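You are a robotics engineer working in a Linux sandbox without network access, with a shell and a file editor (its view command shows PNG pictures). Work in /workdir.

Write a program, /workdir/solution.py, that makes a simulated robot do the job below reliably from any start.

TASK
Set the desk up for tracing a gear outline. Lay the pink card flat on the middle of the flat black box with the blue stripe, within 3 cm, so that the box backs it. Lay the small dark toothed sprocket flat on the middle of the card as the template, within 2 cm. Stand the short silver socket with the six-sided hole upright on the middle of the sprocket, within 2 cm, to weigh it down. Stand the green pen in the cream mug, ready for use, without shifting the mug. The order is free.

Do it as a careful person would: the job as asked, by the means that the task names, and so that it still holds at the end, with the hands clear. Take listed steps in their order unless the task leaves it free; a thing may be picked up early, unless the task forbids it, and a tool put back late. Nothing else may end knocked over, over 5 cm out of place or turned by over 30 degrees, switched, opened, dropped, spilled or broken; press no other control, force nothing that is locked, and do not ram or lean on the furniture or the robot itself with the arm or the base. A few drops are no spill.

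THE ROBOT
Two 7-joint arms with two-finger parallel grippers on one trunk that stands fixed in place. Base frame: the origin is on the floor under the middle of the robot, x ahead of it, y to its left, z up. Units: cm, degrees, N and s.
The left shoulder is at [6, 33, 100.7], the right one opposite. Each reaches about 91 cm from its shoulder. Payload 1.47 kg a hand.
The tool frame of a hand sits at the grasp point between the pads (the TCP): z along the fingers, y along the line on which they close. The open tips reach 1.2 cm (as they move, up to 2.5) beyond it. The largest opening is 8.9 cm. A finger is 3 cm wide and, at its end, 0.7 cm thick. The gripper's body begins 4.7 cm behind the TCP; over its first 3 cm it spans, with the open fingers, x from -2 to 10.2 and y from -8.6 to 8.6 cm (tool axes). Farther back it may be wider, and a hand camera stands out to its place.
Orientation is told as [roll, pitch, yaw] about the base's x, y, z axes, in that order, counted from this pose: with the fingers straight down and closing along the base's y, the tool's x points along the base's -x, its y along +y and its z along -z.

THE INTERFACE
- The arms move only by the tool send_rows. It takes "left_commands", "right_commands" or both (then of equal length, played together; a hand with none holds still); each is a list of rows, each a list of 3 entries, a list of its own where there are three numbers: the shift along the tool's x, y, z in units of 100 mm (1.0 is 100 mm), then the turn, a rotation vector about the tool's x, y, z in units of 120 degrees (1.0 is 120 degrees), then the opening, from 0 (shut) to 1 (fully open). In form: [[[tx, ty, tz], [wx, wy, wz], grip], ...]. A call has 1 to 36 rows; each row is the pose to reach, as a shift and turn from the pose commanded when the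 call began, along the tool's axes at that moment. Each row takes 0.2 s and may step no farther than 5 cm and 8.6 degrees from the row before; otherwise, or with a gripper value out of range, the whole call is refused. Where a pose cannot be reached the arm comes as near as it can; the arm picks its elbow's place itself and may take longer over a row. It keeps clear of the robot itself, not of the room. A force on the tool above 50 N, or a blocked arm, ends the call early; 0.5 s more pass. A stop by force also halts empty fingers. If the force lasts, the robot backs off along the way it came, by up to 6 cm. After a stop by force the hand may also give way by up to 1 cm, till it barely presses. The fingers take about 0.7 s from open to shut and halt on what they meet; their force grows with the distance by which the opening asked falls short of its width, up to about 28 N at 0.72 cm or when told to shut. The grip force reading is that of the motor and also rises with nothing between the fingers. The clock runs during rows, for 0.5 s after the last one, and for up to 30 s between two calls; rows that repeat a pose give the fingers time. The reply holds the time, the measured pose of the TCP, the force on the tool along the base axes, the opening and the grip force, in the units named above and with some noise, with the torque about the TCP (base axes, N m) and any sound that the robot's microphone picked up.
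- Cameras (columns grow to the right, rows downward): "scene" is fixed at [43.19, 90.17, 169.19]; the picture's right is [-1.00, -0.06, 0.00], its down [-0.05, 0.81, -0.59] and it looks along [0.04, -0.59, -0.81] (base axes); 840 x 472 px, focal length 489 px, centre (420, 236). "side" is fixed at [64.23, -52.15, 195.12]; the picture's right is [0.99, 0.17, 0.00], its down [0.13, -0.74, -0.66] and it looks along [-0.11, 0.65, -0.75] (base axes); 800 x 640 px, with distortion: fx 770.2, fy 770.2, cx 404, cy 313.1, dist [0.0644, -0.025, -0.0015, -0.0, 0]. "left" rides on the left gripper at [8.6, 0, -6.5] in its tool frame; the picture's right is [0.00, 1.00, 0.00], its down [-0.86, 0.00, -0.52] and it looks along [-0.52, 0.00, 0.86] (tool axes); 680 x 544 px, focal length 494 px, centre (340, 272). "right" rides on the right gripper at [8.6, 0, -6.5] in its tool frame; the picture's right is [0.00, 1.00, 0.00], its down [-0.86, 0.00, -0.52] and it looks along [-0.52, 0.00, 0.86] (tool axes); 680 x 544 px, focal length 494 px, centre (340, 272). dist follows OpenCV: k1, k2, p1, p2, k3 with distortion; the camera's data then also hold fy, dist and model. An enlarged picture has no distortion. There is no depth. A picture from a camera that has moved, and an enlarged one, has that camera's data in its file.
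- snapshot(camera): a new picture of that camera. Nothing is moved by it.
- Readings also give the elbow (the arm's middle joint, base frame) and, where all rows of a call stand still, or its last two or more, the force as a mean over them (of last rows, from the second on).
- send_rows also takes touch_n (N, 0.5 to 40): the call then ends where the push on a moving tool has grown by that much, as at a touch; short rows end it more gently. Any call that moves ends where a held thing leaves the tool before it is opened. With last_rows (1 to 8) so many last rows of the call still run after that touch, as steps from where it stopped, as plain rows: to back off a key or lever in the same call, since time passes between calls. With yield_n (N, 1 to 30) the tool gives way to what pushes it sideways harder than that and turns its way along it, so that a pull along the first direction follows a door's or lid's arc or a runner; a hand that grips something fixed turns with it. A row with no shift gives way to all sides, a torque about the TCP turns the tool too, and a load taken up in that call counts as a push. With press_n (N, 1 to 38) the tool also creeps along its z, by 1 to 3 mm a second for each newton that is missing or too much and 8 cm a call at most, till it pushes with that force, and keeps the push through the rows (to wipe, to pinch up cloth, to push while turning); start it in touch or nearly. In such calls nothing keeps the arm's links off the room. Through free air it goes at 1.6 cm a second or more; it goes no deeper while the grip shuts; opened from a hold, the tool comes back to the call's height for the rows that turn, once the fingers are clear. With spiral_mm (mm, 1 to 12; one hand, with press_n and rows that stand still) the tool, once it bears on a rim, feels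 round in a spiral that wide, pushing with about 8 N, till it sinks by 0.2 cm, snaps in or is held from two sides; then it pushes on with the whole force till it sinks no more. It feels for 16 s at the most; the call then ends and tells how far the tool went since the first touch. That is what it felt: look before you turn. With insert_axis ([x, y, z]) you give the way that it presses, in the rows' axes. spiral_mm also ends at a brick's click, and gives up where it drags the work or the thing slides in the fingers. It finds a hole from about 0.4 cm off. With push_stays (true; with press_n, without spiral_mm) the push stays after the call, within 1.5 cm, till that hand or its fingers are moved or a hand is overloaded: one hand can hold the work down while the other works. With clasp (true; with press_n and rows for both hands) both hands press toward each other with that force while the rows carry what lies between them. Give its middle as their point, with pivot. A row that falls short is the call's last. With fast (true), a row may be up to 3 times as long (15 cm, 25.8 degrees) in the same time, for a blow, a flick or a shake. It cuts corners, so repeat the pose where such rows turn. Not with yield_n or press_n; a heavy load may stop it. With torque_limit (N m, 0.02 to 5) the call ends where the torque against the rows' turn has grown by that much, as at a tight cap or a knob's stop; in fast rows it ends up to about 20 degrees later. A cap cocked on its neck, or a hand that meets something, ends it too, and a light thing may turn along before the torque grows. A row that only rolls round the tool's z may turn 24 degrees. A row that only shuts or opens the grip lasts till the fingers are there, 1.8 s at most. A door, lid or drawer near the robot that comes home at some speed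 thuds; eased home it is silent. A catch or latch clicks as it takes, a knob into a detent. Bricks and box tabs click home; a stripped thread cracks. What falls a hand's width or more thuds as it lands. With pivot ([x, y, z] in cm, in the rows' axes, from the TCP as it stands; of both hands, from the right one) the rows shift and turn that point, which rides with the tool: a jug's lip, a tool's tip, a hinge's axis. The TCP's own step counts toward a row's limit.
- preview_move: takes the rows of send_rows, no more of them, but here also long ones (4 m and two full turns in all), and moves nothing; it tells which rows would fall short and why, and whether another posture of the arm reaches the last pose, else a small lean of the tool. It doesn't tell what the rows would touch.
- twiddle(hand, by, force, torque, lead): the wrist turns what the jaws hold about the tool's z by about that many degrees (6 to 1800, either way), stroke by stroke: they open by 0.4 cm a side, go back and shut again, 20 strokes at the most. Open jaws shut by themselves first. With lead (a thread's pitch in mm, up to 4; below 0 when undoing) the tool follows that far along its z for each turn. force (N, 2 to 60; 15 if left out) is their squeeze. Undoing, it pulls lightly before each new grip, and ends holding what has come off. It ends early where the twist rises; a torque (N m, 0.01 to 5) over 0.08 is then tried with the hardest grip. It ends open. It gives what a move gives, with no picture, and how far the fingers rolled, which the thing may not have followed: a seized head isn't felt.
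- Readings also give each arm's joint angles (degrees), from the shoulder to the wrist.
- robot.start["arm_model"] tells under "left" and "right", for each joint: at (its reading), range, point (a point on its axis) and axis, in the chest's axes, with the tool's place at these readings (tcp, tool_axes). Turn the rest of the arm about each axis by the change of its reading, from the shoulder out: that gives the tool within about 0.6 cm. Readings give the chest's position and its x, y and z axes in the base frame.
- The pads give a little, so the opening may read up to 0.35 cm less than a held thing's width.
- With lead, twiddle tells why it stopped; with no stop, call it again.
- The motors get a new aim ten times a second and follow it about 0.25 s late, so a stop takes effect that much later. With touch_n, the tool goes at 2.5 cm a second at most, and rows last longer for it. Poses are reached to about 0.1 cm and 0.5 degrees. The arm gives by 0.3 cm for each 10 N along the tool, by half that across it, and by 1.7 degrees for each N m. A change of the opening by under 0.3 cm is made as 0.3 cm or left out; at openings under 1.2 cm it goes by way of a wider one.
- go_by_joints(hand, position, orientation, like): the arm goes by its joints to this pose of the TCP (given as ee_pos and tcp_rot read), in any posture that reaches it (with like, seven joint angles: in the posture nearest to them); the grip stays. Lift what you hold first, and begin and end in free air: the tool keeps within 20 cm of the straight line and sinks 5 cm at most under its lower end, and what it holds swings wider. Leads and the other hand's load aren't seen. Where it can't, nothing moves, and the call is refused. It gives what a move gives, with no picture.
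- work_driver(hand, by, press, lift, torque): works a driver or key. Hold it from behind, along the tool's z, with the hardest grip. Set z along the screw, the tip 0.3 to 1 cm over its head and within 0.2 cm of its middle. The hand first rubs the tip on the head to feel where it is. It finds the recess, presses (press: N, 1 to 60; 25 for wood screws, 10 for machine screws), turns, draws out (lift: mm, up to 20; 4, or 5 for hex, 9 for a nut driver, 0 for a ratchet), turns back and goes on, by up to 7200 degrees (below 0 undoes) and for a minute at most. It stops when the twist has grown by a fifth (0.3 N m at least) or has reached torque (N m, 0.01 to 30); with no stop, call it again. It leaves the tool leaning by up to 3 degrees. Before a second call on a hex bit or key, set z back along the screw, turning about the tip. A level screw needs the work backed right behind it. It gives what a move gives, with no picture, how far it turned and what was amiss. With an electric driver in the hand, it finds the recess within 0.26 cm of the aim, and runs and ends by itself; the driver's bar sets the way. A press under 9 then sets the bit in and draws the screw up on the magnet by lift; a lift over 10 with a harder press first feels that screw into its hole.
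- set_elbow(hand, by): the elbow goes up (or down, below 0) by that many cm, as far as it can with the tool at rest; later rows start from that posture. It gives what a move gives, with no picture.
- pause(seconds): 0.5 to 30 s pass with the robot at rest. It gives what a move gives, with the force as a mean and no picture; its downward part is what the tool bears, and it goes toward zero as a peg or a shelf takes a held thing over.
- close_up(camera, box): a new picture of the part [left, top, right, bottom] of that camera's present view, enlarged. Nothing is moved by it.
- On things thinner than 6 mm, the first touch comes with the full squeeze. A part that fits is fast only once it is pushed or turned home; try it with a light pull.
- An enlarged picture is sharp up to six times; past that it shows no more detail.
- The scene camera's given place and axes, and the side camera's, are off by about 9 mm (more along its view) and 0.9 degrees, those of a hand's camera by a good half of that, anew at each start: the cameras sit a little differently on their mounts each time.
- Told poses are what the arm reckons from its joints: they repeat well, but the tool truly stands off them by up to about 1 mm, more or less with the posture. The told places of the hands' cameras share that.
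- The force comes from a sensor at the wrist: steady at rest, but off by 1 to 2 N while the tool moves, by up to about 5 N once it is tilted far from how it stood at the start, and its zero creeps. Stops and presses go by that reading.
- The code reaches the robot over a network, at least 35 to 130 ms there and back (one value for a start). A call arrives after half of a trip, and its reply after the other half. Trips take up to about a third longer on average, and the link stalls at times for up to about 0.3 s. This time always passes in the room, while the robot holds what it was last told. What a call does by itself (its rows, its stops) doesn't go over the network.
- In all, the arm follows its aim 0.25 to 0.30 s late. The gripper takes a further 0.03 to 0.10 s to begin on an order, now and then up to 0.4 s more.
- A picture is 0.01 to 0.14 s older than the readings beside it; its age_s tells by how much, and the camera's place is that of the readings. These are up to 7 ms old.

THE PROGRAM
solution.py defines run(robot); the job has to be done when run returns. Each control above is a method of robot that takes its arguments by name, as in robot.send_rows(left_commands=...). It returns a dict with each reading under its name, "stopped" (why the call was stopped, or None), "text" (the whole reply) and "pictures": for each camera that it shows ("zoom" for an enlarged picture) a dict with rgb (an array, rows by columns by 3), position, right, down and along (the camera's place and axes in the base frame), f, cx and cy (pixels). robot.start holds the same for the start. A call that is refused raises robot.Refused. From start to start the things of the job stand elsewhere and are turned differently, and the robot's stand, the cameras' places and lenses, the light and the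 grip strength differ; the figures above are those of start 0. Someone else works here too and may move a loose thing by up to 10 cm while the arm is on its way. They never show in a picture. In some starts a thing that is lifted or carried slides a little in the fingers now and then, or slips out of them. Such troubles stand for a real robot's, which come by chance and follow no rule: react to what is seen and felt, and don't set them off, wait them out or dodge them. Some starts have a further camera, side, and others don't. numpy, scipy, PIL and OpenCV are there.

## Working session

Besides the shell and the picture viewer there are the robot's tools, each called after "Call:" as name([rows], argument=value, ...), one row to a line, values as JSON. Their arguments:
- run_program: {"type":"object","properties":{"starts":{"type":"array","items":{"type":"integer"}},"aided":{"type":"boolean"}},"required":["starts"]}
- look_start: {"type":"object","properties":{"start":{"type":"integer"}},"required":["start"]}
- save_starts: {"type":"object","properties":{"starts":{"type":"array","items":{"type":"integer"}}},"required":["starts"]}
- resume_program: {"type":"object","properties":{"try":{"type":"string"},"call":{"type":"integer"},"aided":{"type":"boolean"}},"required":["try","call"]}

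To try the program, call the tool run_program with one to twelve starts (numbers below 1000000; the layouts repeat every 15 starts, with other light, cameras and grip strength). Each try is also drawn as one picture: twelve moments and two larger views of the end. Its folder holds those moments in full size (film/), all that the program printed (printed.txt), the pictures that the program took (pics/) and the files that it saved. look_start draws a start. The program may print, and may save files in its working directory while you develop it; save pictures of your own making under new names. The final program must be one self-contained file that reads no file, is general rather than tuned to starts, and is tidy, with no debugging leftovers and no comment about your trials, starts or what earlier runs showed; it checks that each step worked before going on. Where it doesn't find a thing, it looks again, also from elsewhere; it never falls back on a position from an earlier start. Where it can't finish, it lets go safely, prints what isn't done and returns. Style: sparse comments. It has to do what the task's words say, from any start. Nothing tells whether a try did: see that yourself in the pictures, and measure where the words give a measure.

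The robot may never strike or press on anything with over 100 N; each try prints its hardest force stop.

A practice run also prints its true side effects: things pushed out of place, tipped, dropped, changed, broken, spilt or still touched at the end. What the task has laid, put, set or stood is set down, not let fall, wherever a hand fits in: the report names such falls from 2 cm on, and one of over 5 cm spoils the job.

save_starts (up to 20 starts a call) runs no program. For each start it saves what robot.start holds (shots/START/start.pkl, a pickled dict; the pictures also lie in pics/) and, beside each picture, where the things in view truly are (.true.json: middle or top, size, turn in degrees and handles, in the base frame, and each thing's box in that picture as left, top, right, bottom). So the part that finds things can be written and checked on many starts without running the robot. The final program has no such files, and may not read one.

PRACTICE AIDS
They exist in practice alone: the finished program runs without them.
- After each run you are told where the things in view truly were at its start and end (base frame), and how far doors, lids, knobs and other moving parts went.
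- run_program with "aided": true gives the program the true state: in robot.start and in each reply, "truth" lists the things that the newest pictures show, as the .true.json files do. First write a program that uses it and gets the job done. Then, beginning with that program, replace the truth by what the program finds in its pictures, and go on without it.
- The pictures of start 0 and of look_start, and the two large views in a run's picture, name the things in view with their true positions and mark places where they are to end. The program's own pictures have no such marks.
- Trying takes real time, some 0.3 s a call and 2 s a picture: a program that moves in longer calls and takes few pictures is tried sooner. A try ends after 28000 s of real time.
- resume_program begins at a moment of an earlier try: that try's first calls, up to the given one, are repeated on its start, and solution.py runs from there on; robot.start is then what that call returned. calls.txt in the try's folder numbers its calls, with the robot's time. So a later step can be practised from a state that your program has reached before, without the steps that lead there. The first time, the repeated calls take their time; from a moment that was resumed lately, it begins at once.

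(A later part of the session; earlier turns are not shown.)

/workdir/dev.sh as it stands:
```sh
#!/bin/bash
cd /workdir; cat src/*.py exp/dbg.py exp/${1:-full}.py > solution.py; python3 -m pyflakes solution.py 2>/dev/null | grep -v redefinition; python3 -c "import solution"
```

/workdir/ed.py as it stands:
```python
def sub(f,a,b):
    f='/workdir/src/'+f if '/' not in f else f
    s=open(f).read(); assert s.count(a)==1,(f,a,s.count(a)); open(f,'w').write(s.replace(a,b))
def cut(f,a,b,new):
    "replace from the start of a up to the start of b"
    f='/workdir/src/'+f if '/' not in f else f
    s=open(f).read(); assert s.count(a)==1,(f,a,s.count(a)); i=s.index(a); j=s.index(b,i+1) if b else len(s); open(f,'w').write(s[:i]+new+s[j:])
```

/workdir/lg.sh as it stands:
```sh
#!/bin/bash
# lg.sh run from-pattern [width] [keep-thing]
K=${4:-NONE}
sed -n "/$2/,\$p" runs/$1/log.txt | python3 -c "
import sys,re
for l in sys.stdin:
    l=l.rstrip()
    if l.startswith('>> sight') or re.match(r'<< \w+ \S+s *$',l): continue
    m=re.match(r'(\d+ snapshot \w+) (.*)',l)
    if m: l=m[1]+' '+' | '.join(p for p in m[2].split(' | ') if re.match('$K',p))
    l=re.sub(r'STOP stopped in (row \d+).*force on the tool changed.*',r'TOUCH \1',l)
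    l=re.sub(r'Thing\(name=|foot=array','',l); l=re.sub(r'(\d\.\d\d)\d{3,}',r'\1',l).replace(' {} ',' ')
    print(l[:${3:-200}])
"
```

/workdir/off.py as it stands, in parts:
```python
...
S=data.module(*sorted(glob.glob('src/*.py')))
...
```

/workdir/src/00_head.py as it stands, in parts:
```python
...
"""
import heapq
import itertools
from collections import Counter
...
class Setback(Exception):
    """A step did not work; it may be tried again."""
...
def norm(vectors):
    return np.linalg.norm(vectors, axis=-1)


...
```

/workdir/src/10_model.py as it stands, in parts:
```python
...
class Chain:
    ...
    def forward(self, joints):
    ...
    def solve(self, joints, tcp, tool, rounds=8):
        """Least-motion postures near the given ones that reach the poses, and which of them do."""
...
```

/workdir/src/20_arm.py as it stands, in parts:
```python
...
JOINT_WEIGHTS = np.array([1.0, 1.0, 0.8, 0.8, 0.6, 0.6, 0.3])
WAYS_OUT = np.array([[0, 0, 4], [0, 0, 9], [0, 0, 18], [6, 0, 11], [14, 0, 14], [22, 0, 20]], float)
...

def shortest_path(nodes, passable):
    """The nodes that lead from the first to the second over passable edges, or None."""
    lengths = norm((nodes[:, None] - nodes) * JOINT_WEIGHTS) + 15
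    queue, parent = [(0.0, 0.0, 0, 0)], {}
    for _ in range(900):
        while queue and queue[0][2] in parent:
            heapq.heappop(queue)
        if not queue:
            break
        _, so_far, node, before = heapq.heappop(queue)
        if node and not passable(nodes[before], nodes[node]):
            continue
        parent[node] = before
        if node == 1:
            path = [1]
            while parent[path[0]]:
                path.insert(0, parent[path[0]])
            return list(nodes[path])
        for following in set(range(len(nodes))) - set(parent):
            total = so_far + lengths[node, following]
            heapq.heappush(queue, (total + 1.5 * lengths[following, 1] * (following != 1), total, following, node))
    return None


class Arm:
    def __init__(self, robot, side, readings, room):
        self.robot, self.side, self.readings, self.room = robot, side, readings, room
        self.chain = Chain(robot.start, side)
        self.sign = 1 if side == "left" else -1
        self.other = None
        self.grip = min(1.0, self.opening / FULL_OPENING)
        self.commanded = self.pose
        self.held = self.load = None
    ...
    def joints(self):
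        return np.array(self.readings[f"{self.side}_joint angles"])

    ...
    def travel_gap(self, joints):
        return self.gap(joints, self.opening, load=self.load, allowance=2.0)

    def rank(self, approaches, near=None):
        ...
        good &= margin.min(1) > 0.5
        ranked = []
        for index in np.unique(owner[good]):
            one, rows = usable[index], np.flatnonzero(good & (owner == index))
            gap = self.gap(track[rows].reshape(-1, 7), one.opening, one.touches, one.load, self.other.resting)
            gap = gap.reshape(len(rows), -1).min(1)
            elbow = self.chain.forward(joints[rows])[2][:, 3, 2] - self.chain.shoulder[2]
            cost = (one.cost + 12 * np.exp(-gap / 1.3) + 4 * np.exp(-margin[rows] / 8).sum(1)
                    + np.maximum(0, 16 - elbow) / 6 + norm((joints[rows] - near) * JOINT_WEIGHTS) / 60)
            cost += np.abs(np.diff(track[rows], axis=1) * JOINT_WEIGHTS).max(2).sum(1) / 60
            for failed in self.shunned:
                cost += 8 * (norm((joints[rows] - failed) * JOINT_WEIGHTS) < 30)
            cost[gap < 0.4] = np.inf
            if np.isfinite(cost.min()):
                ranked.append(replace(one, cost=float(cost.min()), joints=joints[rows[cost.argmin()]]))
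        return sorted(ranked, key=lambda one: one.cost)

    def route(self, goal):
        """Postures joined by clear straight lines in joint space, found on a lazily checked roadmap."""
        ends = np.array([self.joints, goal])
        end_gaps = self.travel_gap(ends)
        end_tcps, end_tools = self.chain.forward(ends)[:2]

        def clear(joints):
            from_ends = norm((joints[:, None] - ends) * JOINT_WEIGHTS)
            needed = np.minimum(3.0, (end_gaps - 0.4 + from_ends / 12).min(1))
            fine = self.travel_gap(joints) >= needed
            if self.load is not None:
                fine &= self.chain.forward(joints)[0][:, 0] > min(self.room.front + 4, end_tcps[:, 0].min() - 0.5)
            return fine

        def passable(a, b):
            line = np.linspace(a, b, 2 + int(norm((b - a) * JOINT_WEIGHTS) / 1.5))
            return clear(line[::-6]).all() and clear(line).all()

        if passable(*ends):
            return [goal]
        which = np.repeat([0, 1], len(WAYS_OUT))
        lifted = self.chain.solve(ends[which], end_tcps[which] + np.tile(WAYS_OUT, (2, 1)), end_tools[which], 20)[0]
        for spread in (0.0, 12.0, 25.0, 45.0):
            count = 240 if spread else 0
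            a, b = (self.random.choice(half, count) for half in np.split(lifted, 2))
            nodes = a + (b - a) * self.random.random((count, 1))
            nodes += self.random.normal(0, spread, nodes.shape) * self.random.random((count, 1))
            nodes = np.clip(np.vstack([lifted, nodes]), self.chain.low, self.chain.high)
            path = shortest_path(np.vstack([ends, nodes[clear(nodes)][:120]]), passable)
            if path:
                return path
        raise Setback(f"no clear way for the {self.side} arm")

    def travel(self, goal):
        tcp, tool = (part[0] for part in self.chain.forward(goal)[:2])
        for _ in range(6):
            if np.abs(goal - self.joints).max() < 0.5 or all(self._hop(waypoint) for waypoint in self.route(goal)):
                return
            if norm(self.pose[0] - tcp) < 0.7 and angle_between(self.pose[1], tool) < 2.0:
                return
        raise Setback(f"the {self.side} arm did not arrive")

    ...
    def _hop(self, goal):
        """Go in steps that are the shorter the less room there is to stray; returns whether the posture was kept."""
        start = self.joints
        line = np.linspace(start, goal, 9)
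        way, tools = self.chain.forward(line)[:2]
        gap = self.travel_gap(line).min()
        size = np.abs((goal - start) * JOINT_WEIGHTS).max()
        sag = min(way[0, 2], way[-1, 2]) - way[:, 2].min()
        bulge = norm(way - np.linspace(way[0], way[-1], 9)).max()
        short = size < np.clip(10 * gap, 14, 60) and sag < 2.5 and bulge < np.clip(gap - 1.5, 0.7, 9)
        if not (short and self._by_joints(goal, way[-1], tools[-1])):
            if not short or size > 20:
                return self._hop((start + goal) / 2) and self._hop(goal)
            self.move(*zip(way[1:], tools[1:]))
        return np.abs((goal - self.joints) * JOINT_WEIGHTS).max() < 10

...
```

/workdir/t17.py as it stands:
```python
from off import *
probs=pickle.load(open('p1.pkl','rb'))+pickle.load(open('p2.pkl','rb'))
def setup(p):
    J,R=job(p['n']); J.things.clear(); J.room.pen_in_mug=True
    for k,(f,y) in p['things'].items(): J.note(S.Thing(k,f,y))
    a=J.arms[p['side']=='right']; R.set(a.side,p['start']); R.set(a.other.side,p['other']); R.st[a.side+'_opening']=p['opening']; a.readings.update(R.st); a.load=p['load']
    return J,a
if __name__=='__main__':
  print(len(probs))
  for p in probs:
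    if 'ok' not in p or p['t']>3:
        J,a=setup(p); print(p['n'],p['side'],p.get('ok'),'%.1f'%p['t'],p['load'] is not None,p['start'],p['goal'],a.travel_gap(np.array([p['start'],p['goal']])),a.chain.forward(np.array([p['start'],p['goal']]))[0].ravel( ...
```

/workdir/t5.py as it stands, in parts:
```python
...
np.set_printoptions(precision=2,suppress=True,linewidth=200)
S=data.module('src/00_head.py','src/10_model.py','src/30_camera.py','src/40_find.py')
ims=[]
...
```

```bash
cd /workdir && python3 - <<'EOF'
from ed import *
cut('20_arm.py','def shortest_path(','class Arm:','''def span(posture, other):
    return norm((posture - other) * JOINT_WEIGHTS)


def line(start, end, step):
    return np.linspace(start, end, 2 + int(span(start, end) / step))


def connect(ends, targets, advance):
    """Grow a tree of paths from each end until they meet; returns the joined path, or None."""
    trees = [[[end]] for end in ends]
    for count, target in enumerate(targets):
        grown = [None, None]
        for side in (count % 2, 1 - count % 2):
            nearest = trees[side][span(np.array([path[-1] for path in trees[side]]), target).argmin()]
            target = advance(nearest[-1], target)
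            grown[side] = nearest + [target]
            if span(target, nearest[-1]) > 1:
                trees[side].append(grown[side])
        if span(grown[0][-1], grown[1][-1]) < 0.01:
            return grown[0] + grown[1][::-1]
    return None


def straightened(path, passable):
    steps = [posture for a, b in zip(path, path[1:]) for posture in line(a, b, 12.0)[:-1]] + [path[-1]]
    kept = [0]
    while kept[-1] < len(steps) - 1:
        here = kept[-1]
        kept.append(next((far for far in range(len(steps) - 1, here + 1, -1) if passable(steps[here], steps[far])), here + 1))
    return [steps[index] for index in kept]


''')
cut('20_arm.py','    def route(self, goal):','    def travel(self','''    def route(self, goal):
        """Postures up to the goal, joined by clear straight lines in joint space."""
        ends = np.array([self.joints, goal])
        end_gaps = self.travel_gap(ends)
        end_tcps, end_tools = self.chain.forward(ends)[:2]

        def clear(joints):
            needed = np.minimum(3.0, (end_gaps - 0.4 + span(joints[:, None], ends) / 12).min(1))
            fine = self.travel_gap(joints) >= needed
            if self.load is not None:
                fine &= self.chain.forward(joints)[0][:, 0] > min(self.room.front + 4, end_tcps[:, 0].min() - 0.5)
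            return fine

        def passable(a, b):
            steps = line(a, b, 1.5)
            return clear(steps[::-6]).all() and clear(steps).all()

        def advance(a, b):
            steps = line(a, b, 1.5)
            for first in range(1, len(steps), 16):
                blocked = np.flatnonzero(~clear(steps[first:first + 16]))
                if len(blocked):
                    return steps[int(0.8 * (first + blocked[0] - 1))]
            return b

        if passable(*ends):
            return [goal]
        which, count = np.tile([0, 1], len(WAYS_OUT)), 2400
        lifted = self.chain.solve(ends[which], end_tcps[which] + np.repeat(WAYS_OUT, 2, 0), end_tools[which], 20)[0]
        a, b = (self.random.choice(lifted[which == end], count) for end in (0, 1))
        spread = np.minimum(15 + np.arange(count) / 12, 110)[:, None] * self.random.random((count, 1))
        scattered = self.random.normal(a + (b - a) * self.random.random((count, 1)), spread)
        path = connect(ends, np.clip(np.vstack([lifted, scattered]), self.chain.low, self.chain.high), advance)
        if not path:
            raise Setback(f"no clear way for the {self.side} arm")
        return straightened(straightened(path[::-1], passable)[::-1], passable)[1:]

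''')
sub('20_arm.py','''        line = np.linspace(start, goal, 9)
        way, tools = self.chain.forward(line)[:2]
        gap = self.travel_gap(line).min()
''','''        postures = np.linspace(start, goal, 9)
        way, tools = self.chain.forward(postures)[:2]
        gap = self.travel_gap(postures).min()
''')
sub('20_arm.py','norm((joints[rows] - near) * JOINT_WEIGHTS) / 60','span(joints[rows], near) / 60')
sub('20_arm.py','(norm((joints[rows] - failed) * JOINT_WEIGHTS) < 30)','(span(joints[rows], failed) < 30)')
sub('00_head.py','import heapq\n','')
EOF
cat > t19.py <<'EOF'
from t17 import *
res=[]
for p in probs:
    J,a=setup(p); t=time.time(); r=a.route(p['goal']); t=time.time()-t
    res.append((t,sum(S.span(x,y) for x,y in zip([p['start']]+r,r))/S.span(p['start'],p['goal']),len(r)))
print(np.mean(res,0).round(2).tolist(),np.max(res,0).round(2).tolist())
EOF
OMP_NUM_THREADS=1 python3 t19.py; ./dev.sh
```

```text
[0.72, 1.14, 2.67] [3.37, 1.54, 5.0]
```

Call:
run_program(starts=[0,1,2,4,7,14], aided=true)

```text
start 0: the program ran to its end; ended at 284 s after 189 calls; force stops 0; side effects: none; picture: runs/029_start0/film.png
truly, at the start (base frame, cm): index card middle [44.9, 35.1, 82.1], turned -86.0 degrees; drive belt box middle [67.9, 38.4, 84.0], turned 1.0 degrees; thirteen-tooth sprocket middle [66.8, 3.9, 82.3], turned -155.0 degrees; socket middle [83.3, 29.1, 83.8], turned 174.0 degrees; pen middle [39.1, -1.5, 82.5], turned 55.0 degrees; mug middle [41.1, 62.9, 86.7], turned -86.0 degrees
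truly, at the end (base frame, cm): index card middle [67.3, 38.4, 86.1], turned -87.0 degrees; drive belt box middle [67.9, 38.4, 84.0], turned 1.0 degrees; thirteen-tooth sprocket middle [67.1, 37.9, 86.5], turned -95.0 degrees; socket middle [67.2, 38.0, 88.6], turned 144.0 degrees; pen middle [39.2, 66.3, 89.4], turned -40.0 degrees; mug middle [41.1, 62.9, 86.7], turned -86.0 degrees
truly, parts that move: key cabinet door turns from 0 (shut) to 105 (open) degrees: 0 at the start, 0 to 0 on the way, 0 at the end
Setback: the pen is no longer where it was
The desk is set up.

start 1: the program ran to its end; ended at 384 s after 219 calls; force stops 0; side effects: none; picture: runs/029_start1/film.png
truly, at the start (base frame, cm): index card middle [30.6, 0.2, 82.1], turned -86.0 degrees; drive belt box middle [56.3, -16.7, 84.0], turned -176.0 degrees; thirteen-tooth sprocket middle [36.9, -27.3, 82.3], turned 124.0 degrees; socket middle [77.8, 3.6, 83.8], turned 89.0 degrees; pen middle [33.2, -17.1, 82.5], turned 26.0 degrees; mug middle [34.6, 32.6, 86.7], turned -152.0 degrees
truly, at the end (base frame, cm): index card middle [55.5, -16.7, 86.1], turned -101.0 degrees; drive belt box middle [56.3, -16.7, 84.0], turned -176.0 degrees; thirteen-tooth sprocket middle [55.8, -17.1, 86.5], turned 117.0 degrees; socket middle [55.8, -16.9, 88.6], turned 90.0 degrees; pen middle [36.2, 34.2, 88.5], turned -102.0 degrees; mug middle [34.6, 32.6, 86.7], turned -152.0 degrees
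truly, parts that move: key cabinet door turns from 0 (shut) to 105 (open) degrees: 0 at the start, 0 to 0 on the way, 0 at the end; radio volume knob turns from 0 (shut) to 270 (open) degrees: 0 at the start, 0 to 0 on the way, 0 at the end; radio tuning knob turns from 0 (shut) to 270 (open) degrees: 0 at the start, 0 to 0 on the way, 0 at the end
The desk is set up.

start 2: the program ran to its end; ended at 281 s after 173 calls; force stops 0; side effects: none; picture: runs/029_start2/film.png
truly, at the start (base frame, cm): index card middle [38.1, 2.9, 82.1], turned -86.0 degrees; drive belt box middle [75.2, 1.4, 84.0], turned -18.0 degrees; thirteen-tooth sprocket middle [66.8, -22.9, 82.3], turned -48.0 degrees; socket middle [79.3, 31.7, 83.8], turned 18.0 degrees; pen middle [47.7, -0.2, 82.5], turned -81.0 degrees; mug middle [50.0, 28.5, 86.7], turned 58.0 degrees
truly, at the end (base frame, cm): index card middle [74.6, 1.3, 86.1], turned -92.0 degrees; drive belt box middle [75.2, 1.4, 84.0], turned -18.0 degrees; thirteen-tooth sprocket middle [74.4, 1.1, 86.5], turned -27.0 degrees; socket middle [74.3, 1.2, 88.6], turned -33.0 degrees; pen middle [49.3, 29.3, 89.4], turned -101.0 degrees; mug middle [50.0, 28.5, 86.7], turned 58.0 degrees
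truly, parts that move: radio volume knob turns from 0 (shut) to 270 (open) degrees: 0 at the start, 0 to 0 on the way, 0 at the end; key cabinet door turns from 0 (shut) to 105 (open) degrees: 0 at the start, 0 to 0 on the way, 0 at the end; radio tuning knob turns from 0 (shut) to 270 (open) degrees: 0 at the start, 0 to 0 on the way, 0 at the end
Setback: the sprocket's shift was stopped: stopped in row 25 (right hand): the held thing left the tool; the commanded pose is now the measured one
The desk is set up.

start 4: the program ran to its end; ended at 437 s after 260 calls; force stops 0; side effects: none; picture: runs/029_start4/film.png
truly, at the start (base frame, cm): index card middle [66.4, 37.5, 82.1], turned -86.0 degrees; drive belt box middle [62.9, -7.9, 84.0], turned -159.0 degrees; thirteen-tooth sprocket middle [41.9, -15.8, 82.3], turned -56.0 degrees; socket middle [66.7, 23.3, 83.8], turned 70.0 degrees; pen middle [43.1, 9.7, 82.5], turned 52.0 degrees; mug middle [36.7, 42.4, 86.7], turned -134.0 degrees
truly, at the end (base frame, cm): index card middle [62.7, -8.5, 86.1], turned -69.0 degrees; drive belt box middle [62.9, -7.9, 84.0], turned -159.0 degrees; thirteen-tooth sprocket middle [63.5, -8.4, 86.5], turned -21.0 degrees; socket middle [63.4, -8.3, 88.6], turned -19.0 degrees; pen middle [38.3, 41.5, 89.4], turned 98.0 degrees; mug middle [36.7, 42.4, 86.7], turned -134.0 degrees
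truly, parts that move: radio volume knob turns from 0 (shut) to 270 (open) degrees: 0 at the start, 0 to 0 on the way, 0 at the end; radio tuning knob turns from 0 (shut) to 270 (open) degrees: 0 at the start, 0 to 0 on the way, 0 at the end; key cabinet door turns from 0 (shut) to 105 (open) degrees: 0 at the start, 0 to 0 on the way, 0 at the end; desk chest second drawer slides from 0 (shut) to 416 (open) mm: 0 at the start, 0 to 0 on the way, 0 at the end
Setback: the card is no longer where it was
Setback: the card is no longer where it was
Setback: the sprocket is no longer where it was
Setback: the sprocket is no longer where it was
Setback: the sprocket is no longer where it was
The desk is set up.

start 7: the program ran to its end; ended at 353 s after 229 calls; force stops 0; side effects: none; picture: runs/029_start7/film.png
truly, at the start (base frame, cm): index card middle [47.6, -12.8, 82.1], turned -86.0 degrees; drive belt box middle [70.1, -9.6, 84.0], turned -114.0 degrees; thirteen-tooth sprocket middle [45.4, -36.0, 82.3], turned 95.0 degrees; socket middle [58.6, 7.4, 83.8], turned -112.0 degrees; pen middle [56.4, -33.5, 82.5], turned 92.0 degrees; mug middle [44.4, 33.2, 86.7], turned -35.0 degrees
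truly, at the end (base frame, cm): index card middle [71.0, -9.2, 86.1], turned -28.0 degrees; drive belt box middle [70.1, -9.6, 84.0], turned -114.0 degrees; thirteen-tooth sprocket middle [70.9, -9.1, 86.5], turned 145.0 degrees; socket middle [70.6, -9.2, 88.6], turned -171.0 degrees; pen middle [42.3, 36.4, 89.4], turned -78.0 degrees; mug middle [44.4, 33.2, 86.7], turned -35.0 degrees
truly, parts that move: key cabinet door turns from 0 (shut) to 105 (open) degrees: 0 at the start, 0 to 0 on the way, 0 at the end; radio volume knob turns from 0 (shut) to 270 (open) degrees: 0 at the start, 0 to 0 on the way, 0 at the end; radio tuning knob turns from 0 (shut) to 270 (open) degrees: 0 at the start, 0 to 0 on the way, 0 at the end
Setback: the pen slipped
The desk is set up.

start 14: the program ran to its end; ended at 335 s after 207 calls; force stops 0; side effects: none; picture: runs/029_start14/film.png
truly, at the start (base frame, cm): index card middle [28.5, 7.0, 82.1], turned -86.0 degrees; drive belt box middle [71.9, -2.3, 84.0], turned 175.0 degrees; thirteen-tooth sprocket middle [39.3, -37.5, 82.3], turned 140.0 degrees; socket middle [48.0, 16.4, 83.8], turned -149.0 degrees; pen middle [50.5, -6.3, 82.5], turned -122.0 degrees; mug middle [42.4, 28.8, 86.7], turned 72.0 degrees
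truly, at the end (base frame, cm): index card middle [71.4, -2.3, 86.1], turned -93.0 degrees; drive belt box middle [71.9, -2.3, 84.0], turned 175.0 degrees; thirteen-tooth sprocket middle [70.7, -2.6, 86.5], turned -163.0 degrees; socket middle [70.7, -2.5, 88.6], turned 118.0 degrees; pen middle [41.4, 29.3, 89.4], turned -76.0 degrees; mug middle [42.4, 28.8, 86.7], turned 72.0 degrees
truly, parts that move: radio volume knob turns from 0 (shut) to 270 (open) degrees: 0 at the start, 0 to 0 on the way, 0 at the end; radio tuning knob turns from 0 (shut) to 270 (open) degrees: 0 at the start, 0 to 0 on the way, 0 at the end; key cabinet door turns from 0 (shut) to 105 (open) degrees: 0 at the start, 0 to 0 on the way, 0 at the end; gasket chest top drawer slides from 0 (shut) to 384 (open) mm: 0 at the start, 0 to 0 on the way, 0 at the end; gasket chest second drawer slides from 0 (shut) to 384 (open) mm: 0 at the start, 0 to 0 on the way, 0 at the end; gasket chest third drawer slides from 0 (shut) to 384 (open) mm: 0 at the start, 0 to 0 on the way, 0 at the end
Setback: the card is no longer where it was
The desk is set up.
```

```bash
cd /workdir && grep -n -B7 '^!! slide\|^!! shift' runs/029_start4/log.txt | python3 -c "
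import sys,re
for l in sys.stdin:
    l=l.rstrip()
    m=re.match(r'(\d+.\d+ snapshot \w+) (.*)',l)
    if m: l=m[1]+' '+' | '.join(p for p in m[2].split(' | ') if re.match('card|sprocket',p))
    print(re.sub(r'(\d\.\d\d)\d{3,}',r'\1',l)[:190])"; ./lg.sh 029_start2 '>> shift' 220 sprocket | head -40
```

```text
104-58 snapshot left card [75.5, 37.7, 82.1] y-87.0 t0 | sprocket [41.9, -15.8, 82.3] y-56.0 t0
105->> sight card
106-<< sight 0.1s Thing(name='card', foot=array([78.03, 40.04, 81.94]), yaw=3.49, score=0.50)
107-59 pause {'seconds': 0.6}
108-60 snapshot left card [75.5, 37.7, 82.1] y-87.0 t0 | sprocket [41.9, -15.8, 82.3] y-56.0 t0
109->> sight card
110-<< sight 0.1s Thing(name='card', foot=array([78.03, 40.5 , 81.94]), yaw=3.0, score=0.49)
111:!! slide the card is no longer where it was
--
150-66 snapshot left card [75.5, 37.7, 82.1] y-87.0 t0 | sprocket [41.9, -15.8, 82.3] y-56.0 t0
151->> sight card
152-<< sight 0.1s Thing(name='card', foot=array([75.71, 37.71, 81.94]), yaw=92.5, score=0.81)
153-67 pause {'seconds': 0.6}
154-68 snapshot left card [75.5, 37.7, 82.1] y-87.0 t0 | sprocket [41.9, -15.8, 82.3] y-56.0 t0
155->> sight card
156-<< sight 0.1s Thing(name='card', foot=array([75.71, 37.71, 81.94]), yaw=92.5, score=0.81)
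157:!! slide the card is no longer where it was
--
404-170 snapshot right card [62.8, -8.4, 86.1] y-69.0 t0 | sprocket [33.2, -15.8, 82.3] y-57.0 t0
405->> sight sprocket
406-<< sight 0.1s Thing(name='sprocket', foot=array([ 33.96, -15.32,  81.94]), yaw=-10.96, score=0.48)
407-171 pause {'seconds': 0.6}
408-172 snapshot right card [62.8, -8.4, 86.1] y-69.0 t0 | sprocket [33.2, -15.8, 82.3] y-57.0 t0
409->> sight sprocket
410-<< sight 0.1s Thing(name='sprocket', foot=array([ 34.02, -15.37,  81.94]), yaw=-10.38, score=0.48)
411:!! slide the sprocket is no longer where it was
--
425-177 snapshot right card [62.8, -8.4, 86.1] y-69.0 t0 | sprocket [33.2, -15.8, 82.3] y-57.0 t0
426->> sight sprocket
427-<< sight 0.1s Thing(name='sprocket', foot=array([ 33.05, -15.75,  81.94]), yaw=-1.15, score=0.82)
428-178 pause {'seconds': 0.6}
429-179 snapshot right card [62.8, -8.4, 86.1] y-69.0 t0 | sprocket [33.2, -15.8, 82.3] y-57.0 t0
430->> sight sprocket
431-<< sight 0.1s Thing(name='sprocket', foot=array([ 33.03, -15.76,  81.94]), yaw=-1.15, score=0.82)
432:!! slide the sprocket is no longer where it was
--
449-185 snapshot right card [62.8, -8.4, 86.1] y-69.0 t0 | sprocket [33.2, -15.8, 82.3] y-57.0 t0
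450->> sight sprocket
451-<< sight 0.1s None
452-186 pause {'seconds': 0.6}
453-187 snapshot right card [62.8, -8.4, 86.1] y-69.0 t0 | sprocket [33.2, -15.8, 82.3] y-57.0 t0
454->> sight sprocket
455-<< sight 0.1s None
456:!! slide the sprocket is no longer where it was
>> shift 'sprocket', ([ 66.74, -22.82,  81.96]), yaw=6.92, score=1.0)
87 t157.0 go_by right 0 [66.71, -22.82, 93.9] [0.0, -0.1, -172.9] F [0.3, 0.2, 0.1] op 8.88 0.1 q [20, 31, -14, 80, 7, 70, -2]
88 preview ok
89 t157.8 send_ right 1 [66.73, -22.81, 93.92] [0.1, -0.1, -172.8] F [0.3, 0.1, 0.2] op 8.88 0.0 q [20, 31, -14, 80, 7, 70, -2]
90 snapshot right sprocket [66.8, -22.9, 82.3] y-48.0 t0
<< sight 0.1s 'sprocket', ([ 66.6 , -22.88,  81.96]), yaw=6.92, score=1.0)
91 t159.2 send_ right 3 [66.56, -22.87, 87.97] [0.0, -0.1, -172.8] F [0.2, 0.4, 0.6] op 8.88 0.1 q [19, 33, -13, 87, 8, 61, -2]
92 snapshot right sprocket [66.8, -22.9, 82.3] y-48.0 t0
<< sight 0.0s 'sprocket', ([ 66.54, -22.88,  81.96]), yaw=8.07, score=1.0)
93 t160.6 send_ right 3 [66.54, -22.87, 84.19] [0.1, -0.2, -171.9] F [0.4, 0.2, -0.1] op 8.88 0.0 q [19, 36, -12, 89, 8, 56, -4]
94 t162.7 send_ right 9 {'touch_n': 2.5} [66.51, -22.82, 83.21] [0.0, -0.1, -171.9] F [0.3, 0.2, 0.6] op 8.88 0.0 q [19, 36, -12, 90, 8, 55, -4] TOUCH row 8
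95 t163.5 send_ right 1 [66.57, -22.95, 83.84] [0.1, -0.1, -171.9] F [0.3, -0.1, -0.2] op 8.88 0.1 q [19, 36, -12, 89, 8, 56, -4]
96 t165.2 send_ right 1 [66.56, -22.94, 83.83] [0.0, -0.1, -171.8] F [0.4, 0.1, -0.2] op 7.15 27.7 q [19, 36, -12, 89, 8, 56, -4]
97 t166.2 send_ right 2 [66.56, -22.94, 83.83] [0.0, -0.1, -171.8] F [0.6, 0.3, -0.2] op 7.15 27.8 q [19, 36, -12, 89, 8, 56, -4]
98 t167.2 send_ right 2 [66.48, -22.99, 84.31] [0.0, -0.2, -171.9] F [0.1, 0.1, -1.3] op 7.15 28.0 q [19, 36, -12, 89, 8, 56, -4]
99 t172.8 send_ right 27 [37.19, -17.45, 85.01] [0.0, 0.4, -171.8] F [-2.2, 1.3, 8.5] op 3.84 3.0 q [32, -12, -5, 152, -2, 40, 20] STOP stopped in row 25 (right hand): the held thing left the tool; the commanded pose is 
100 t174.8 send_ right 3 [37.14, -17.51, 84.71] [-0.3, 0.5, -171.8] F [0.1, 0.1, 0.5] op 8.88 0.1 q [32, -12, -5, 152, -2, 40, 19]
101 t175.7 send_ right 2 [37.15, -17.51, 85.78] [-0.3, 0.5, -171.8] F [0.3, 0.4, 0.4] op 8.88 0.1 q [31, -14, -5, 151, -2, 42, 19]
102 t176.9 send_ right 3 [37.04, -17.52, 94.84] [-0.3, 0.6, -171.8] F [0.3, 0.5, 0.3] op 8.88 0.0 q [31, -23, -4, 143, -2, 60, 20]
103 snapshot right sprocket [36.9, -13.1, 82.3] y-49.0 t0
<< sight 0.1s 'sprocket', ([ 36.57, -13.09,  81.96]), yaw=6.92, score=0.99)
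104 pause {'seconds': 0.6}
105 snapshot right sprocket [36.9, -13.1, 82.3] y-49.0 t0
<< sight 0.1s 'sprocket', ([ 36.54, -13.02,  81.96]), yaw=8.07, score=0.99)
!! shift the sprocket's shift was stopped: stopped in row 25 (right hand): the held thing left the tool; the commanded pose is now the measured one
!! lay the sprocket's shift was stopped: stopped in row 25 (right hand): the held thing left the tool; the commanded pose is now the measured one
!! advance the sprocket's shift was stopped: stopped in row 25 (right hand): the held thing left the tool; the commanded pose is now the measured one
>> recover
>> advance sprocket
>> lay sprocket card
>> plan_pinch 'sprocket', ([ 30.8 , -13.02,  81.96]), yaw=8.07, score=0.99) 'card', ([74.53,  1.19, 85.96]), yaw=88.0, score=0.99)
<< plan_pinch 1.9s ('left', 'cost 11.5 z[ 1.  0. -0.] q[93, 45, 11, 113, -83, 101, 69]')
>> slide 'sprocket', ([ 36.54, -13.02,  81.96]), yaw=8.07, score=0.99)
106 t182.8 go_by right 0 [37.33, -12.98, 95.07] [0.3, -0.1, -171.9] F [0.5, 0.1, 0.5] op 8.88 0.0 q [33, -18, 0, 138, 0, 60, 25]
107 preview ok
108 t184.0 send_ right 1 [37.29, -13.03, 95.06] [0.0, -0.1, -171.8] F [0.2, -0.1, 0.2] op 3.55 0.1 q [33, -18, 0, 138, 0, 60, 24]
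109 snapshot right sprocket [36.9, -13.1, 82.3] y-49.0 t0
<< sight 0.1s 'sprocket', ([ 36.6 , -13.06,  81.96]), yaw=8.07, score=0.99)
110 t185.5 send_ right 4 [37.38, -13.02, 85.89] [0.0, -0.1, -171.8] F [0.3, 0.1, 0.0] op 3.55 0.1 q [32, -9, 0, 146, 0, 43, 24]
111 t187.3 send_ right 7 {'touch_n': 2.5} [37.39, -13.01, 85.03] [0.0, -0.1, -171.8] F [0.1, 0.1, 0.8] op 3.55 0.1 q [32, -8, 0, 146, 0, 41, 24] TOUCH row 6
```

Call:
run_program(starts=[3,5,6,8,9,10,11,12,13], aided=true)

```text
start 3: the program ran to its end; ended at 357 s after 218 calls; force stops 0; side effects: none; picture: runs/030_start3/film.png
truly, at the start (base frame, cm): index card middle [39.5, -17.6, 82.1], turned -86.0 degrees; drive belt box middle [60.7, -3.9, 84.0], turned -17.0 degrees; thirteen-tooth sprocket middle [61.6, -28.9, 82.3], turned 37.0 degrees; socket middle [80.4, 4.6, 83.8], turned -49.0 degrees; pen middle [33.9, -2.1, 82.5], turned -125.0 degrees; mug middle [57.9, 35.6, 86.7], turned -173.0 degrees
truly, at the end (base frame, cm): index card middle [60.6, -3.7, 86.1], turned -111.0 degrees; drive belt box middle [60.7, -3.9, 84.0], turned -17.0 degrees; thirteen-tooth sprocket middle [60.2, -4.0, 86.5], turned 48.0 degrees; socket middle [60.4, -4.2, 88.6], turned -108.0 degrees; pen middle [60.8, 37.8, 89.4], turned -119.0 degrees; mug middle [57.9, 35.6, 86.7], turned -173.0 degrees
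truly, parts that move: key cabinet door turns from 0 (shut) to 105 (open) degrees: 0 at the start, 0 to 0 on the way, 0 at the end; radio volume knob turns from 0 (shut) to 270 (open) degrees: 0 at the start, 0 to 0 on the way, 0 at the end; radio tuning knob turns from 0 (shut) to 270 (open) degrees: 0 at the start, 0 to 0 on the way, 0 at the end
The desk is set up.

start 5: the program ran to its end; ended at 308 s after 187 calls; force stops 0; side effects: none; picture: runs/030_start5/film.png
truly, at the start (base frame, cm): index card middle [55.2, 21.5, 82.1], turned -86.0 degrees; drive belt box middle [49.6, 4.4, 84.0], turned 83.0 degrees; thirteen-tooth sprocket middle [47.8, -34.0, 82.3], turned 86.0 degrees; socket middle [57.4, 33.4, 83.8], turned 121.0 degrees; pen middle [46.9, -13.1, 82.5], turned -132.0 degrees; mug middle [54.9, 45.9, 86.7], turned 167.0 degrees
truly, at the end (base frame, cm): index card middle [49.4, 3.9, 86.1], turned -7.0 degrees; drive belt box middle [49.6, 4.4, 84.0], turned 83.0 degrees; thirteen-tooth sprocket middle [49.3, 3.2, 86.5], turned 168.0 degrees; socket middle [49.3, 3.1, 88.6], turned 77.0 degrees; pen middle [55.8, 47.6, 89.4], turned -75.0 degrees; mug middle [54.9, 45.9, 86.7], turned 167.0 degrees
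truly, parts that move: key cabinet door turns from 0 (shut) to 105 (open) degrees: 0 at the start, 0 to 0 on the way, 0 at the end; radio volume knob turns from 0 (shut) to 270 (open) degrees: 0 at the start, 0 to 0 on the way, 0 at the end; radio tuning knob turns from 0 (shut) to 270 (open) degrees: 0 at the start, 0 to 0 on the way, 0 at the end
The desk is set up.

start 6: the program ran to its end; ended at 364 s after 239 calls; force stops 0; side effects: none; picture: runs/030_start6/film.png
truly, at the start (base frame, cm): index card middle [29.5, 8.1, 82.1], turned -86.0 degrees; drive belt box middle [64.0, 7.1, 84.0], turned -100.0 degrees; thirteen-tooth sprocket middle [44.4, -37.9, 82.3], turned -117.0 degrees; socket middle [64.6, 42.2, 83.8], turned 127.0 degrees; pen middle [45.1, 7.4, 82.5], turned 94.0 degrees; mug middle [51.8, 43.3, 86.7], turned -149.0 degrees; ring binder middle [65.0, 55.0, 97.9], turned -90.0 degrees
truly, at the end (base frame, cm): index card middle [64.1, 6.7, 86.1], turned -11.0 degrees; drive belt box middle [64.0, 7.1, 84.0], turned -100.0 degrees; thirteen-tooth sprocket middle [64.0, 8.1, 86.5], turned -56.0 degrees; socket middle [64.3, 7.9, 88.6], turned 91.0 degrees; pen middle [53.1, 46.5, 89.4], turned -92.0 degrees; mug middle [51.8, 43.3, 86.7], turned -149.0 degrees
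truly, parts that move: radio volume knob turns from 0 (shut) to 270 (open) degrees: 0 at the start, 0 to 0 on the way, 0 at the end; key cabinet door turns from 0 (shut) to 105 (open) degrees: 0 at the start, 0 to 0 on the way, 0 at the end; heater fan turns from 0 (shut) to 360 (open) degrees: 0 at the start, 0 to 0 on the way, 0 at the end; desk chest top drawer slides from 0 (shut) to 416 (open) mm: 0 at the start, 0 to 0 on the way, 0 at the end; desk chest second drawer slides from 0 (shut) to 416 (open) mm: 0 at the start, 0 to 0 on the way, 0 at the end; radio tuning knob turns from 0 (shut) to 270 (open) degrees: 0 at the start, 0 to 0 on the way, 0 at the end; gasket chest top drawer slides from 0 (shut) to 384 (open) mm: 0 at the start, 0 to 0 on the way, 0 at the end; gasket chest second drawer slides from 0 (shut) to 384 (open) mm: 0 at the start, 0 to 0 on the way, 0 at the end
Setback: the pen is no longer where it was
Setback: the pen is no longer where it was
Setback: the pen is no longer where it was
The desk is set up.

start 8: the program ran to its end; ended at 923 s after 620 calls; force stops 0; side effects: none; picture: runs/030_start8/film.png
truly, at the start (base frame, cm): index card middle [41.8, 28.6, 82.1], turned -86.0 degrees; drive belt box middle [77.4, 18.6, 84.0], turned -91.0 degrees; thirteen-tooth sprocket middle [49.9, -13.9, 82.3], turned -51.0 degrees; socket middle [78.5, 50.7, 83.8], turned -91.0 degrees; pen middle [49.7, -1.7, 82.5], turned 16.0 degrees; mug middle [59.7, 51.2, 86.7], turned -49.0 degrees
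truly, at the end (base frame, cm): index card middle [76.8, 18.3, 86.1], turned -94.0 degrees; drive belt box middle [77.4, 18.6, 84.0], turned -91.0 degrees; thirteen-tooth sprocket middle [76.4, 18.1, 86.5], turned -18.0 degrees; socket middle [76.6, 18.0, 88.6], turned -122.0 degrees; pen middle [58.2, 54.8, 89.5], turned -90.0 degrees; mug middle [59.7, 51.2, 86.7], turned -49.0 degrees
truly, parts that move: key cabinet door turns from 0 (shut) to 105 (open) degrees: 0 at the start, 0 to 0 on the way, 0 at the end; radio volume knob turns from 0 (shut) to 270 (open) degrees: 0 at the start, 0 to 0 on the way, 0 at the end; radio tuning knob turns from 0 (shut) to 270 (open) degrees: 0 at the start, 0 to 0 on the way, 0 at the end; kettle lid turns from 0 (shut) to 82 (open) degrees: -0 at the start, -0 to -0 on the way, -0 at the end; kettle switch turns from 0 (shut) to 14 (open) degrees: 0 at the start, 0 to 0 on the way, 0 at the end
Setback: the pen slipped
Setback: the socket slipped
Setback: the box was not found
Setback: the box was not found
Setback: the box was not found
Setback: the box was not found
Setback: the box was not found
Setback: the box was not found
Setback: the box was not found
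Setback: the box was not found
Not done: the card does not lie on the middle of the box; the sprocket does not lie on the middle of the card; the socket does not stand on the middle of the sprocket.

start 9: the program ran to its end; ended at 552 s after 260 calls; force stops 0; side effects: none; picture: runs/030_start9/film.png
truly, at the start (base frame, cm): index card middle [33.9, 32.2, 82.1], turned -86.0 degrees; drive belt box middle [69.1, 2.2, 84.0], turned 60.0 degrees; thirteen-tooth sprocket middle [82.6, -18.5, 82.3], turned -48.0 degrees; socket middle [76.2, 36.3, 83.8], turned -26.0 degrees; pen middle [42.6, -3.4, 82.5], turned 50.0 degrees; mug middle [59.2, 33.1, 86.7], turned -97.0 degrees
truly, at the end (base frame, cm): index card middle [69.5, 2.9, 86.1], turned -30.0 degrees; drive belt box middle [69.1, 2.2, 84.0], turned 60.0 degrees; thirteen-tooth sprocket middle [82.7, -18.5, 82.3], turned -48.0 degrees; socket middle [76.2, 36.3, 83.8], turned -26.0 degrees; pen middle [60.5, 36.9, 89.4], turned -123.0 degrees; mug middle [59.2, 33.1, 86.7], turned -97.0 degrees
truly, parts that move: key cabinet door turns from 0 (shut) to 105 (open) degrees: 0 at the start, 0 to 0 on the way, 0 at the end; heater fan turns from 0 (shut) to 360 (open) degrees: 0 at the start, 0 to 0 on the way, 0 at the end; radio volume knob turns from 0 (shut) to 270 (open) degrees: 0 at the start, 0 to 0 on the way, 0 at the end; radio tuning knob turns from 0 (shut) to 270 (open) degrees: 0 at the start, 0 to 0 on the way, 0 at the end
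Setback: the pen is no longer where it was
Setback: the sprocket is no longer where it was
Setback: the sprocket is no longer where it was
Setback: the sprocket is no longer where it was
Setback: the sprocket is no longer where it was
Setback: the sprocket is no longer where it was
Setback: the sprocket is no longer where it was
Setback: the sprocket is no longer where it was
Setback: the sprocket is no longer where it was
Not done: the sprocket does not lie on the middle of the card; the socket does not stand on the middle of the sprocket.

start 10: the program ran to its end; ended at 410 s after 227 calls; force stops 0; side effects: none; picture: runs/030_start10/film.png
truly, at the start (base frame, cm): index card middle [33.8, 27.7, 82.1], turned -86.0 degrees; drive belt box middle [71.1, 14.9, 84.0], turned -132.0 degrees; thirteen-tooth sprocket middle [80.0, -14.9, 82.3], turned -32.0 degrees; socket middle [73.0, 46.1, 83.8], turned 112.0 degrees; pen middle [43.5, 15.8, 82.5], turned -113.0 degrees; mug middle [37.6, 47.5, 86.7], turned -4.0 degrees
truly, at the end (base frame, cm): index card middle [70.7, 14.4, 86.1], turned -39.0 degrees; drive belt box middle [71.1, 14.9, 84.0], turned -132.0 degrees; thirteen-tooth sprocket middle [80.2, -14.9, 82.3], turned -32.0 degrees; socket middle [73.0, 46.1, 83.8], turned 112.0 degrees; pen middle [34.3, 49.2, 89.4], turned -54.0 degrees; mug middle [37.6, 47.5, 86.7], turned -4.0 degrees
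truly, parts that move: radio volume knob turns from 0 (shut) to 270 (open) degrees: 0 at the start, 0 to 0 on the way, 0 at the end; radio tuning knob turns from 0 (shut) to 270 (open) degrees: 0 at the start, 0 to 0 on the way, 0 at the end; key cabinet door turns from 0 (shut) to 105 (open) degrees: 0 at the start, 0 to 0 on the way, 0 at the end; desk chest top drawer slides from 0 (shut) to 416 (open) mm: 0 at the start, 0 to 0 on the way, 0 at the end; desk chest second drawer slides from 0 (shut) to 416 (open) mm: 0 at the start, 0 to 0 on the way, 0 at the end
Setback: the sprocket is no longer where it was
Setback: the sprocket is no longer where it was
Setback: the sprocket is no longer where it was
Setback: the sprocket is no longer where it was
Setback: the sprocket is no longer where it was
Setback: the sprocket is no longer where it was
Setback: the sprocket is no longer where it was
Setback: the sprocket is no longer where it was
Not done: the sprocket does not lie on the middle of the card; the socket does not stand on the middle of the sprocket.

start 11: the program ran to its end; ended at 305 s after 183 calls; force stops 0; side effects: none; picture: runs/030_start11/film.png
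truly, at the start (base frame, cm): index card middle [37.3, -8.5, 82.1], turned -86.0 degrees; drive belt box middle [74.7, -9.5, 84.0], turned -31.0 degrees; thirteen-tooth sprocket middle [58.4, -40.0, 82.3], turned 119.0 degrees; socket middle [71.0, 35.6, 83.8], turned -81.0 degrees; pen middle [45.1, -24.7, 82.5], turned 65.0 degrees; mug middle [45.0, 37.6, 86.7], turned -29.0 degrees
truly, at the end (base frame, cm): index card middle [74.7, -9.4, 86.1], turned -119.0 degrees; drive belt box middle [74.7, -9.5, 84.0], turned -31.0 degrees; thirteen-tooth sprocket middle [74.4, -9.8, 86.5], turned 161.0 degrees; socket middle [74.5, -9.7, 88.6], turned -81.0 degrees; pen middle [44.0, 40.7, 89.4], turned -103.0 degrees; mug middle [45.0, 37.6, 86.7], turned -29.0 degrees
truly, parts that move: radio volume knob turns from 0 (shut) to 270 (open) degrees: 0 at the start, 0 to 0 on the way, 0 at the end; key cabinet door turns from 0 (shut) to 105 (open) degrees: 0 at the start, 0 to 0 on the way, 0 at the end; radio tuning knob turns from 0 (shut) to 270 (open) degrees: 0 at the start, 0 to 0 on the way, 0 at the end
The desk is set up.

start 12: the program ran to its end; ended at 400 s after 230 calls; force stops 0; side effects: none; picture: runs/030_start12/film.png
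truly, at the start (base frame, cm): index card middle [45.6, 23.9, 82.1], turned -86.0 degrees; drive belt box middle [71.9, 5.1, 84.0], turned -84.0 degrees; thirteen-tooth sprocket middle [65.9, -31.7, 82.3], turned 133.0 degrees; socket middle [57.0, 22.8, 83.8], turned -86.0 degrees; pen middle [34.4, 8.8, 82.5], turned -96.0 degrees; mug middle [38.0, 49.6, 86.7], turned 95.0 degrees
truly, at the end (base frame, cm): index card middle [71.6, 4.8, 86.1], turned -10.0 degrees; drive belt box middle [71.9, 5.1, 84.0], turned -83.0 degrees; thirteen-tooth sprocket middle [71.3, 4.6, 86.5], turned 173.0 degrees; socket middle [71.3, 4.7, 88.6], turned 159.0 degrees; pen middle [38.8, 49.9, 89.4], turned -112.0 degrees; mug middle [38.0, 49.6, 86.7], turned 95.0 degrees
truly, parts that move: key cabinet door turns from 0 (shut) to 105 (open) degrees: 0 at the start, 0 to 0 on the way, 0 at the end; heater fan turns from 0 (shut) to 360 (open) degrees: 0 at the start, 0 to 0 on the way, 0 at the end; radio volume knob turns from 0 (shut) to 270 (open) degrees: 0 at the start, 0 to 0 on the way, 0 at the end; radio tuning knob turns from 0 (shut) to 270 (open) degrees: 0 at the start, 0 to 0 on the way, 0 at the end; desk chest top drawer slides from 0 (shut) to 416 (open) mm: 0 at the start, 0 to 0 on the way, 0 at the end; desk chest second drawer slides from 0 (shut) to 416 (open) mm: 0 at the start, 0 to 0 on the way, 0 at the end
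Setback: the socket is no longer where it was
The desk is set up.

start 13: the program ran to its end; ended at 438 s after 249 calls; force stops 0; side effects: none; picture: runs/030_start13/film.png
truly, at the start (base frame, cm): index card middle [61.0, 23.1, 82.1], turned -86.0 degrees; drive belt box middle [77.7, 8.4, 84.0], turned -166.0 degrees; thirteen-tooth sprocket middle [79.6, -14.4, 82.3], turned 40.0 degrees; socket middle [63.8, 45.2, 83.8], turned -166.0 degrees; pen middle [40.3, 2.4, 82.5], turned 174.0 degrees; mug middle [44.6, 49.0, 86.7], turned 90.0 degrees; ring binder middle [70.0, 60.0, 97.9], turned -90.0 degrees
truly, at the end (base frame, cm): index card middle [77.2, 8.2, 86.1], turned -75.0 degrees; drive belt box middle [77.7, 8.4, 84.0], turned -166.0 degrees; thirteen-tooth sprocket middle [79.7, -14.4, 82.3], turned 40.0 degrees; socket middle [63.8, 45.2, 83.8], turned -166.0 degrees; pen middle [43.7, 49.2, 89.4], turned -64.0 degrees; mug middle [44.6, 49.0, 86.7], turned 90.0 degrees
truly, parts that move: radio volume knob turns from 0 (shut) to 270 (open) degrees: 0 at the start, 0 to 0 on the way, 0 at the end; key cabinet door turns from 0 (shut) to 105 (open) degrees: 0 at the start, 0 to 0 on the way, 0 at the end; desk chest top drawer slides from 0 (shut) to 416 (open) mm: 0 at the start, 0 to 0 on the way, 0 at the end; desk chest second drawer slides from 0 (shut) to 416 (open) mm: 0 at the start, 0 to 0 on the way, 0 at the end
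Setback: the pen is no longer where it was
Setback: the sprocket is no longer where it was
Setback: the sprocket is no longer where it was
Setback: the sprocket is no longer where it was
Setback: the sprocket is no longer where it was
Setback: the sprocket is no longer where it was
Setback: the sprocket is no longer where it was
Setback: the sprocket is no longer where it was
Setback: the sprocket is no longer where it was
Not done: the sprocket does not lie on the middle of the card; the socket does not stand on the middle of the sprocket.
```

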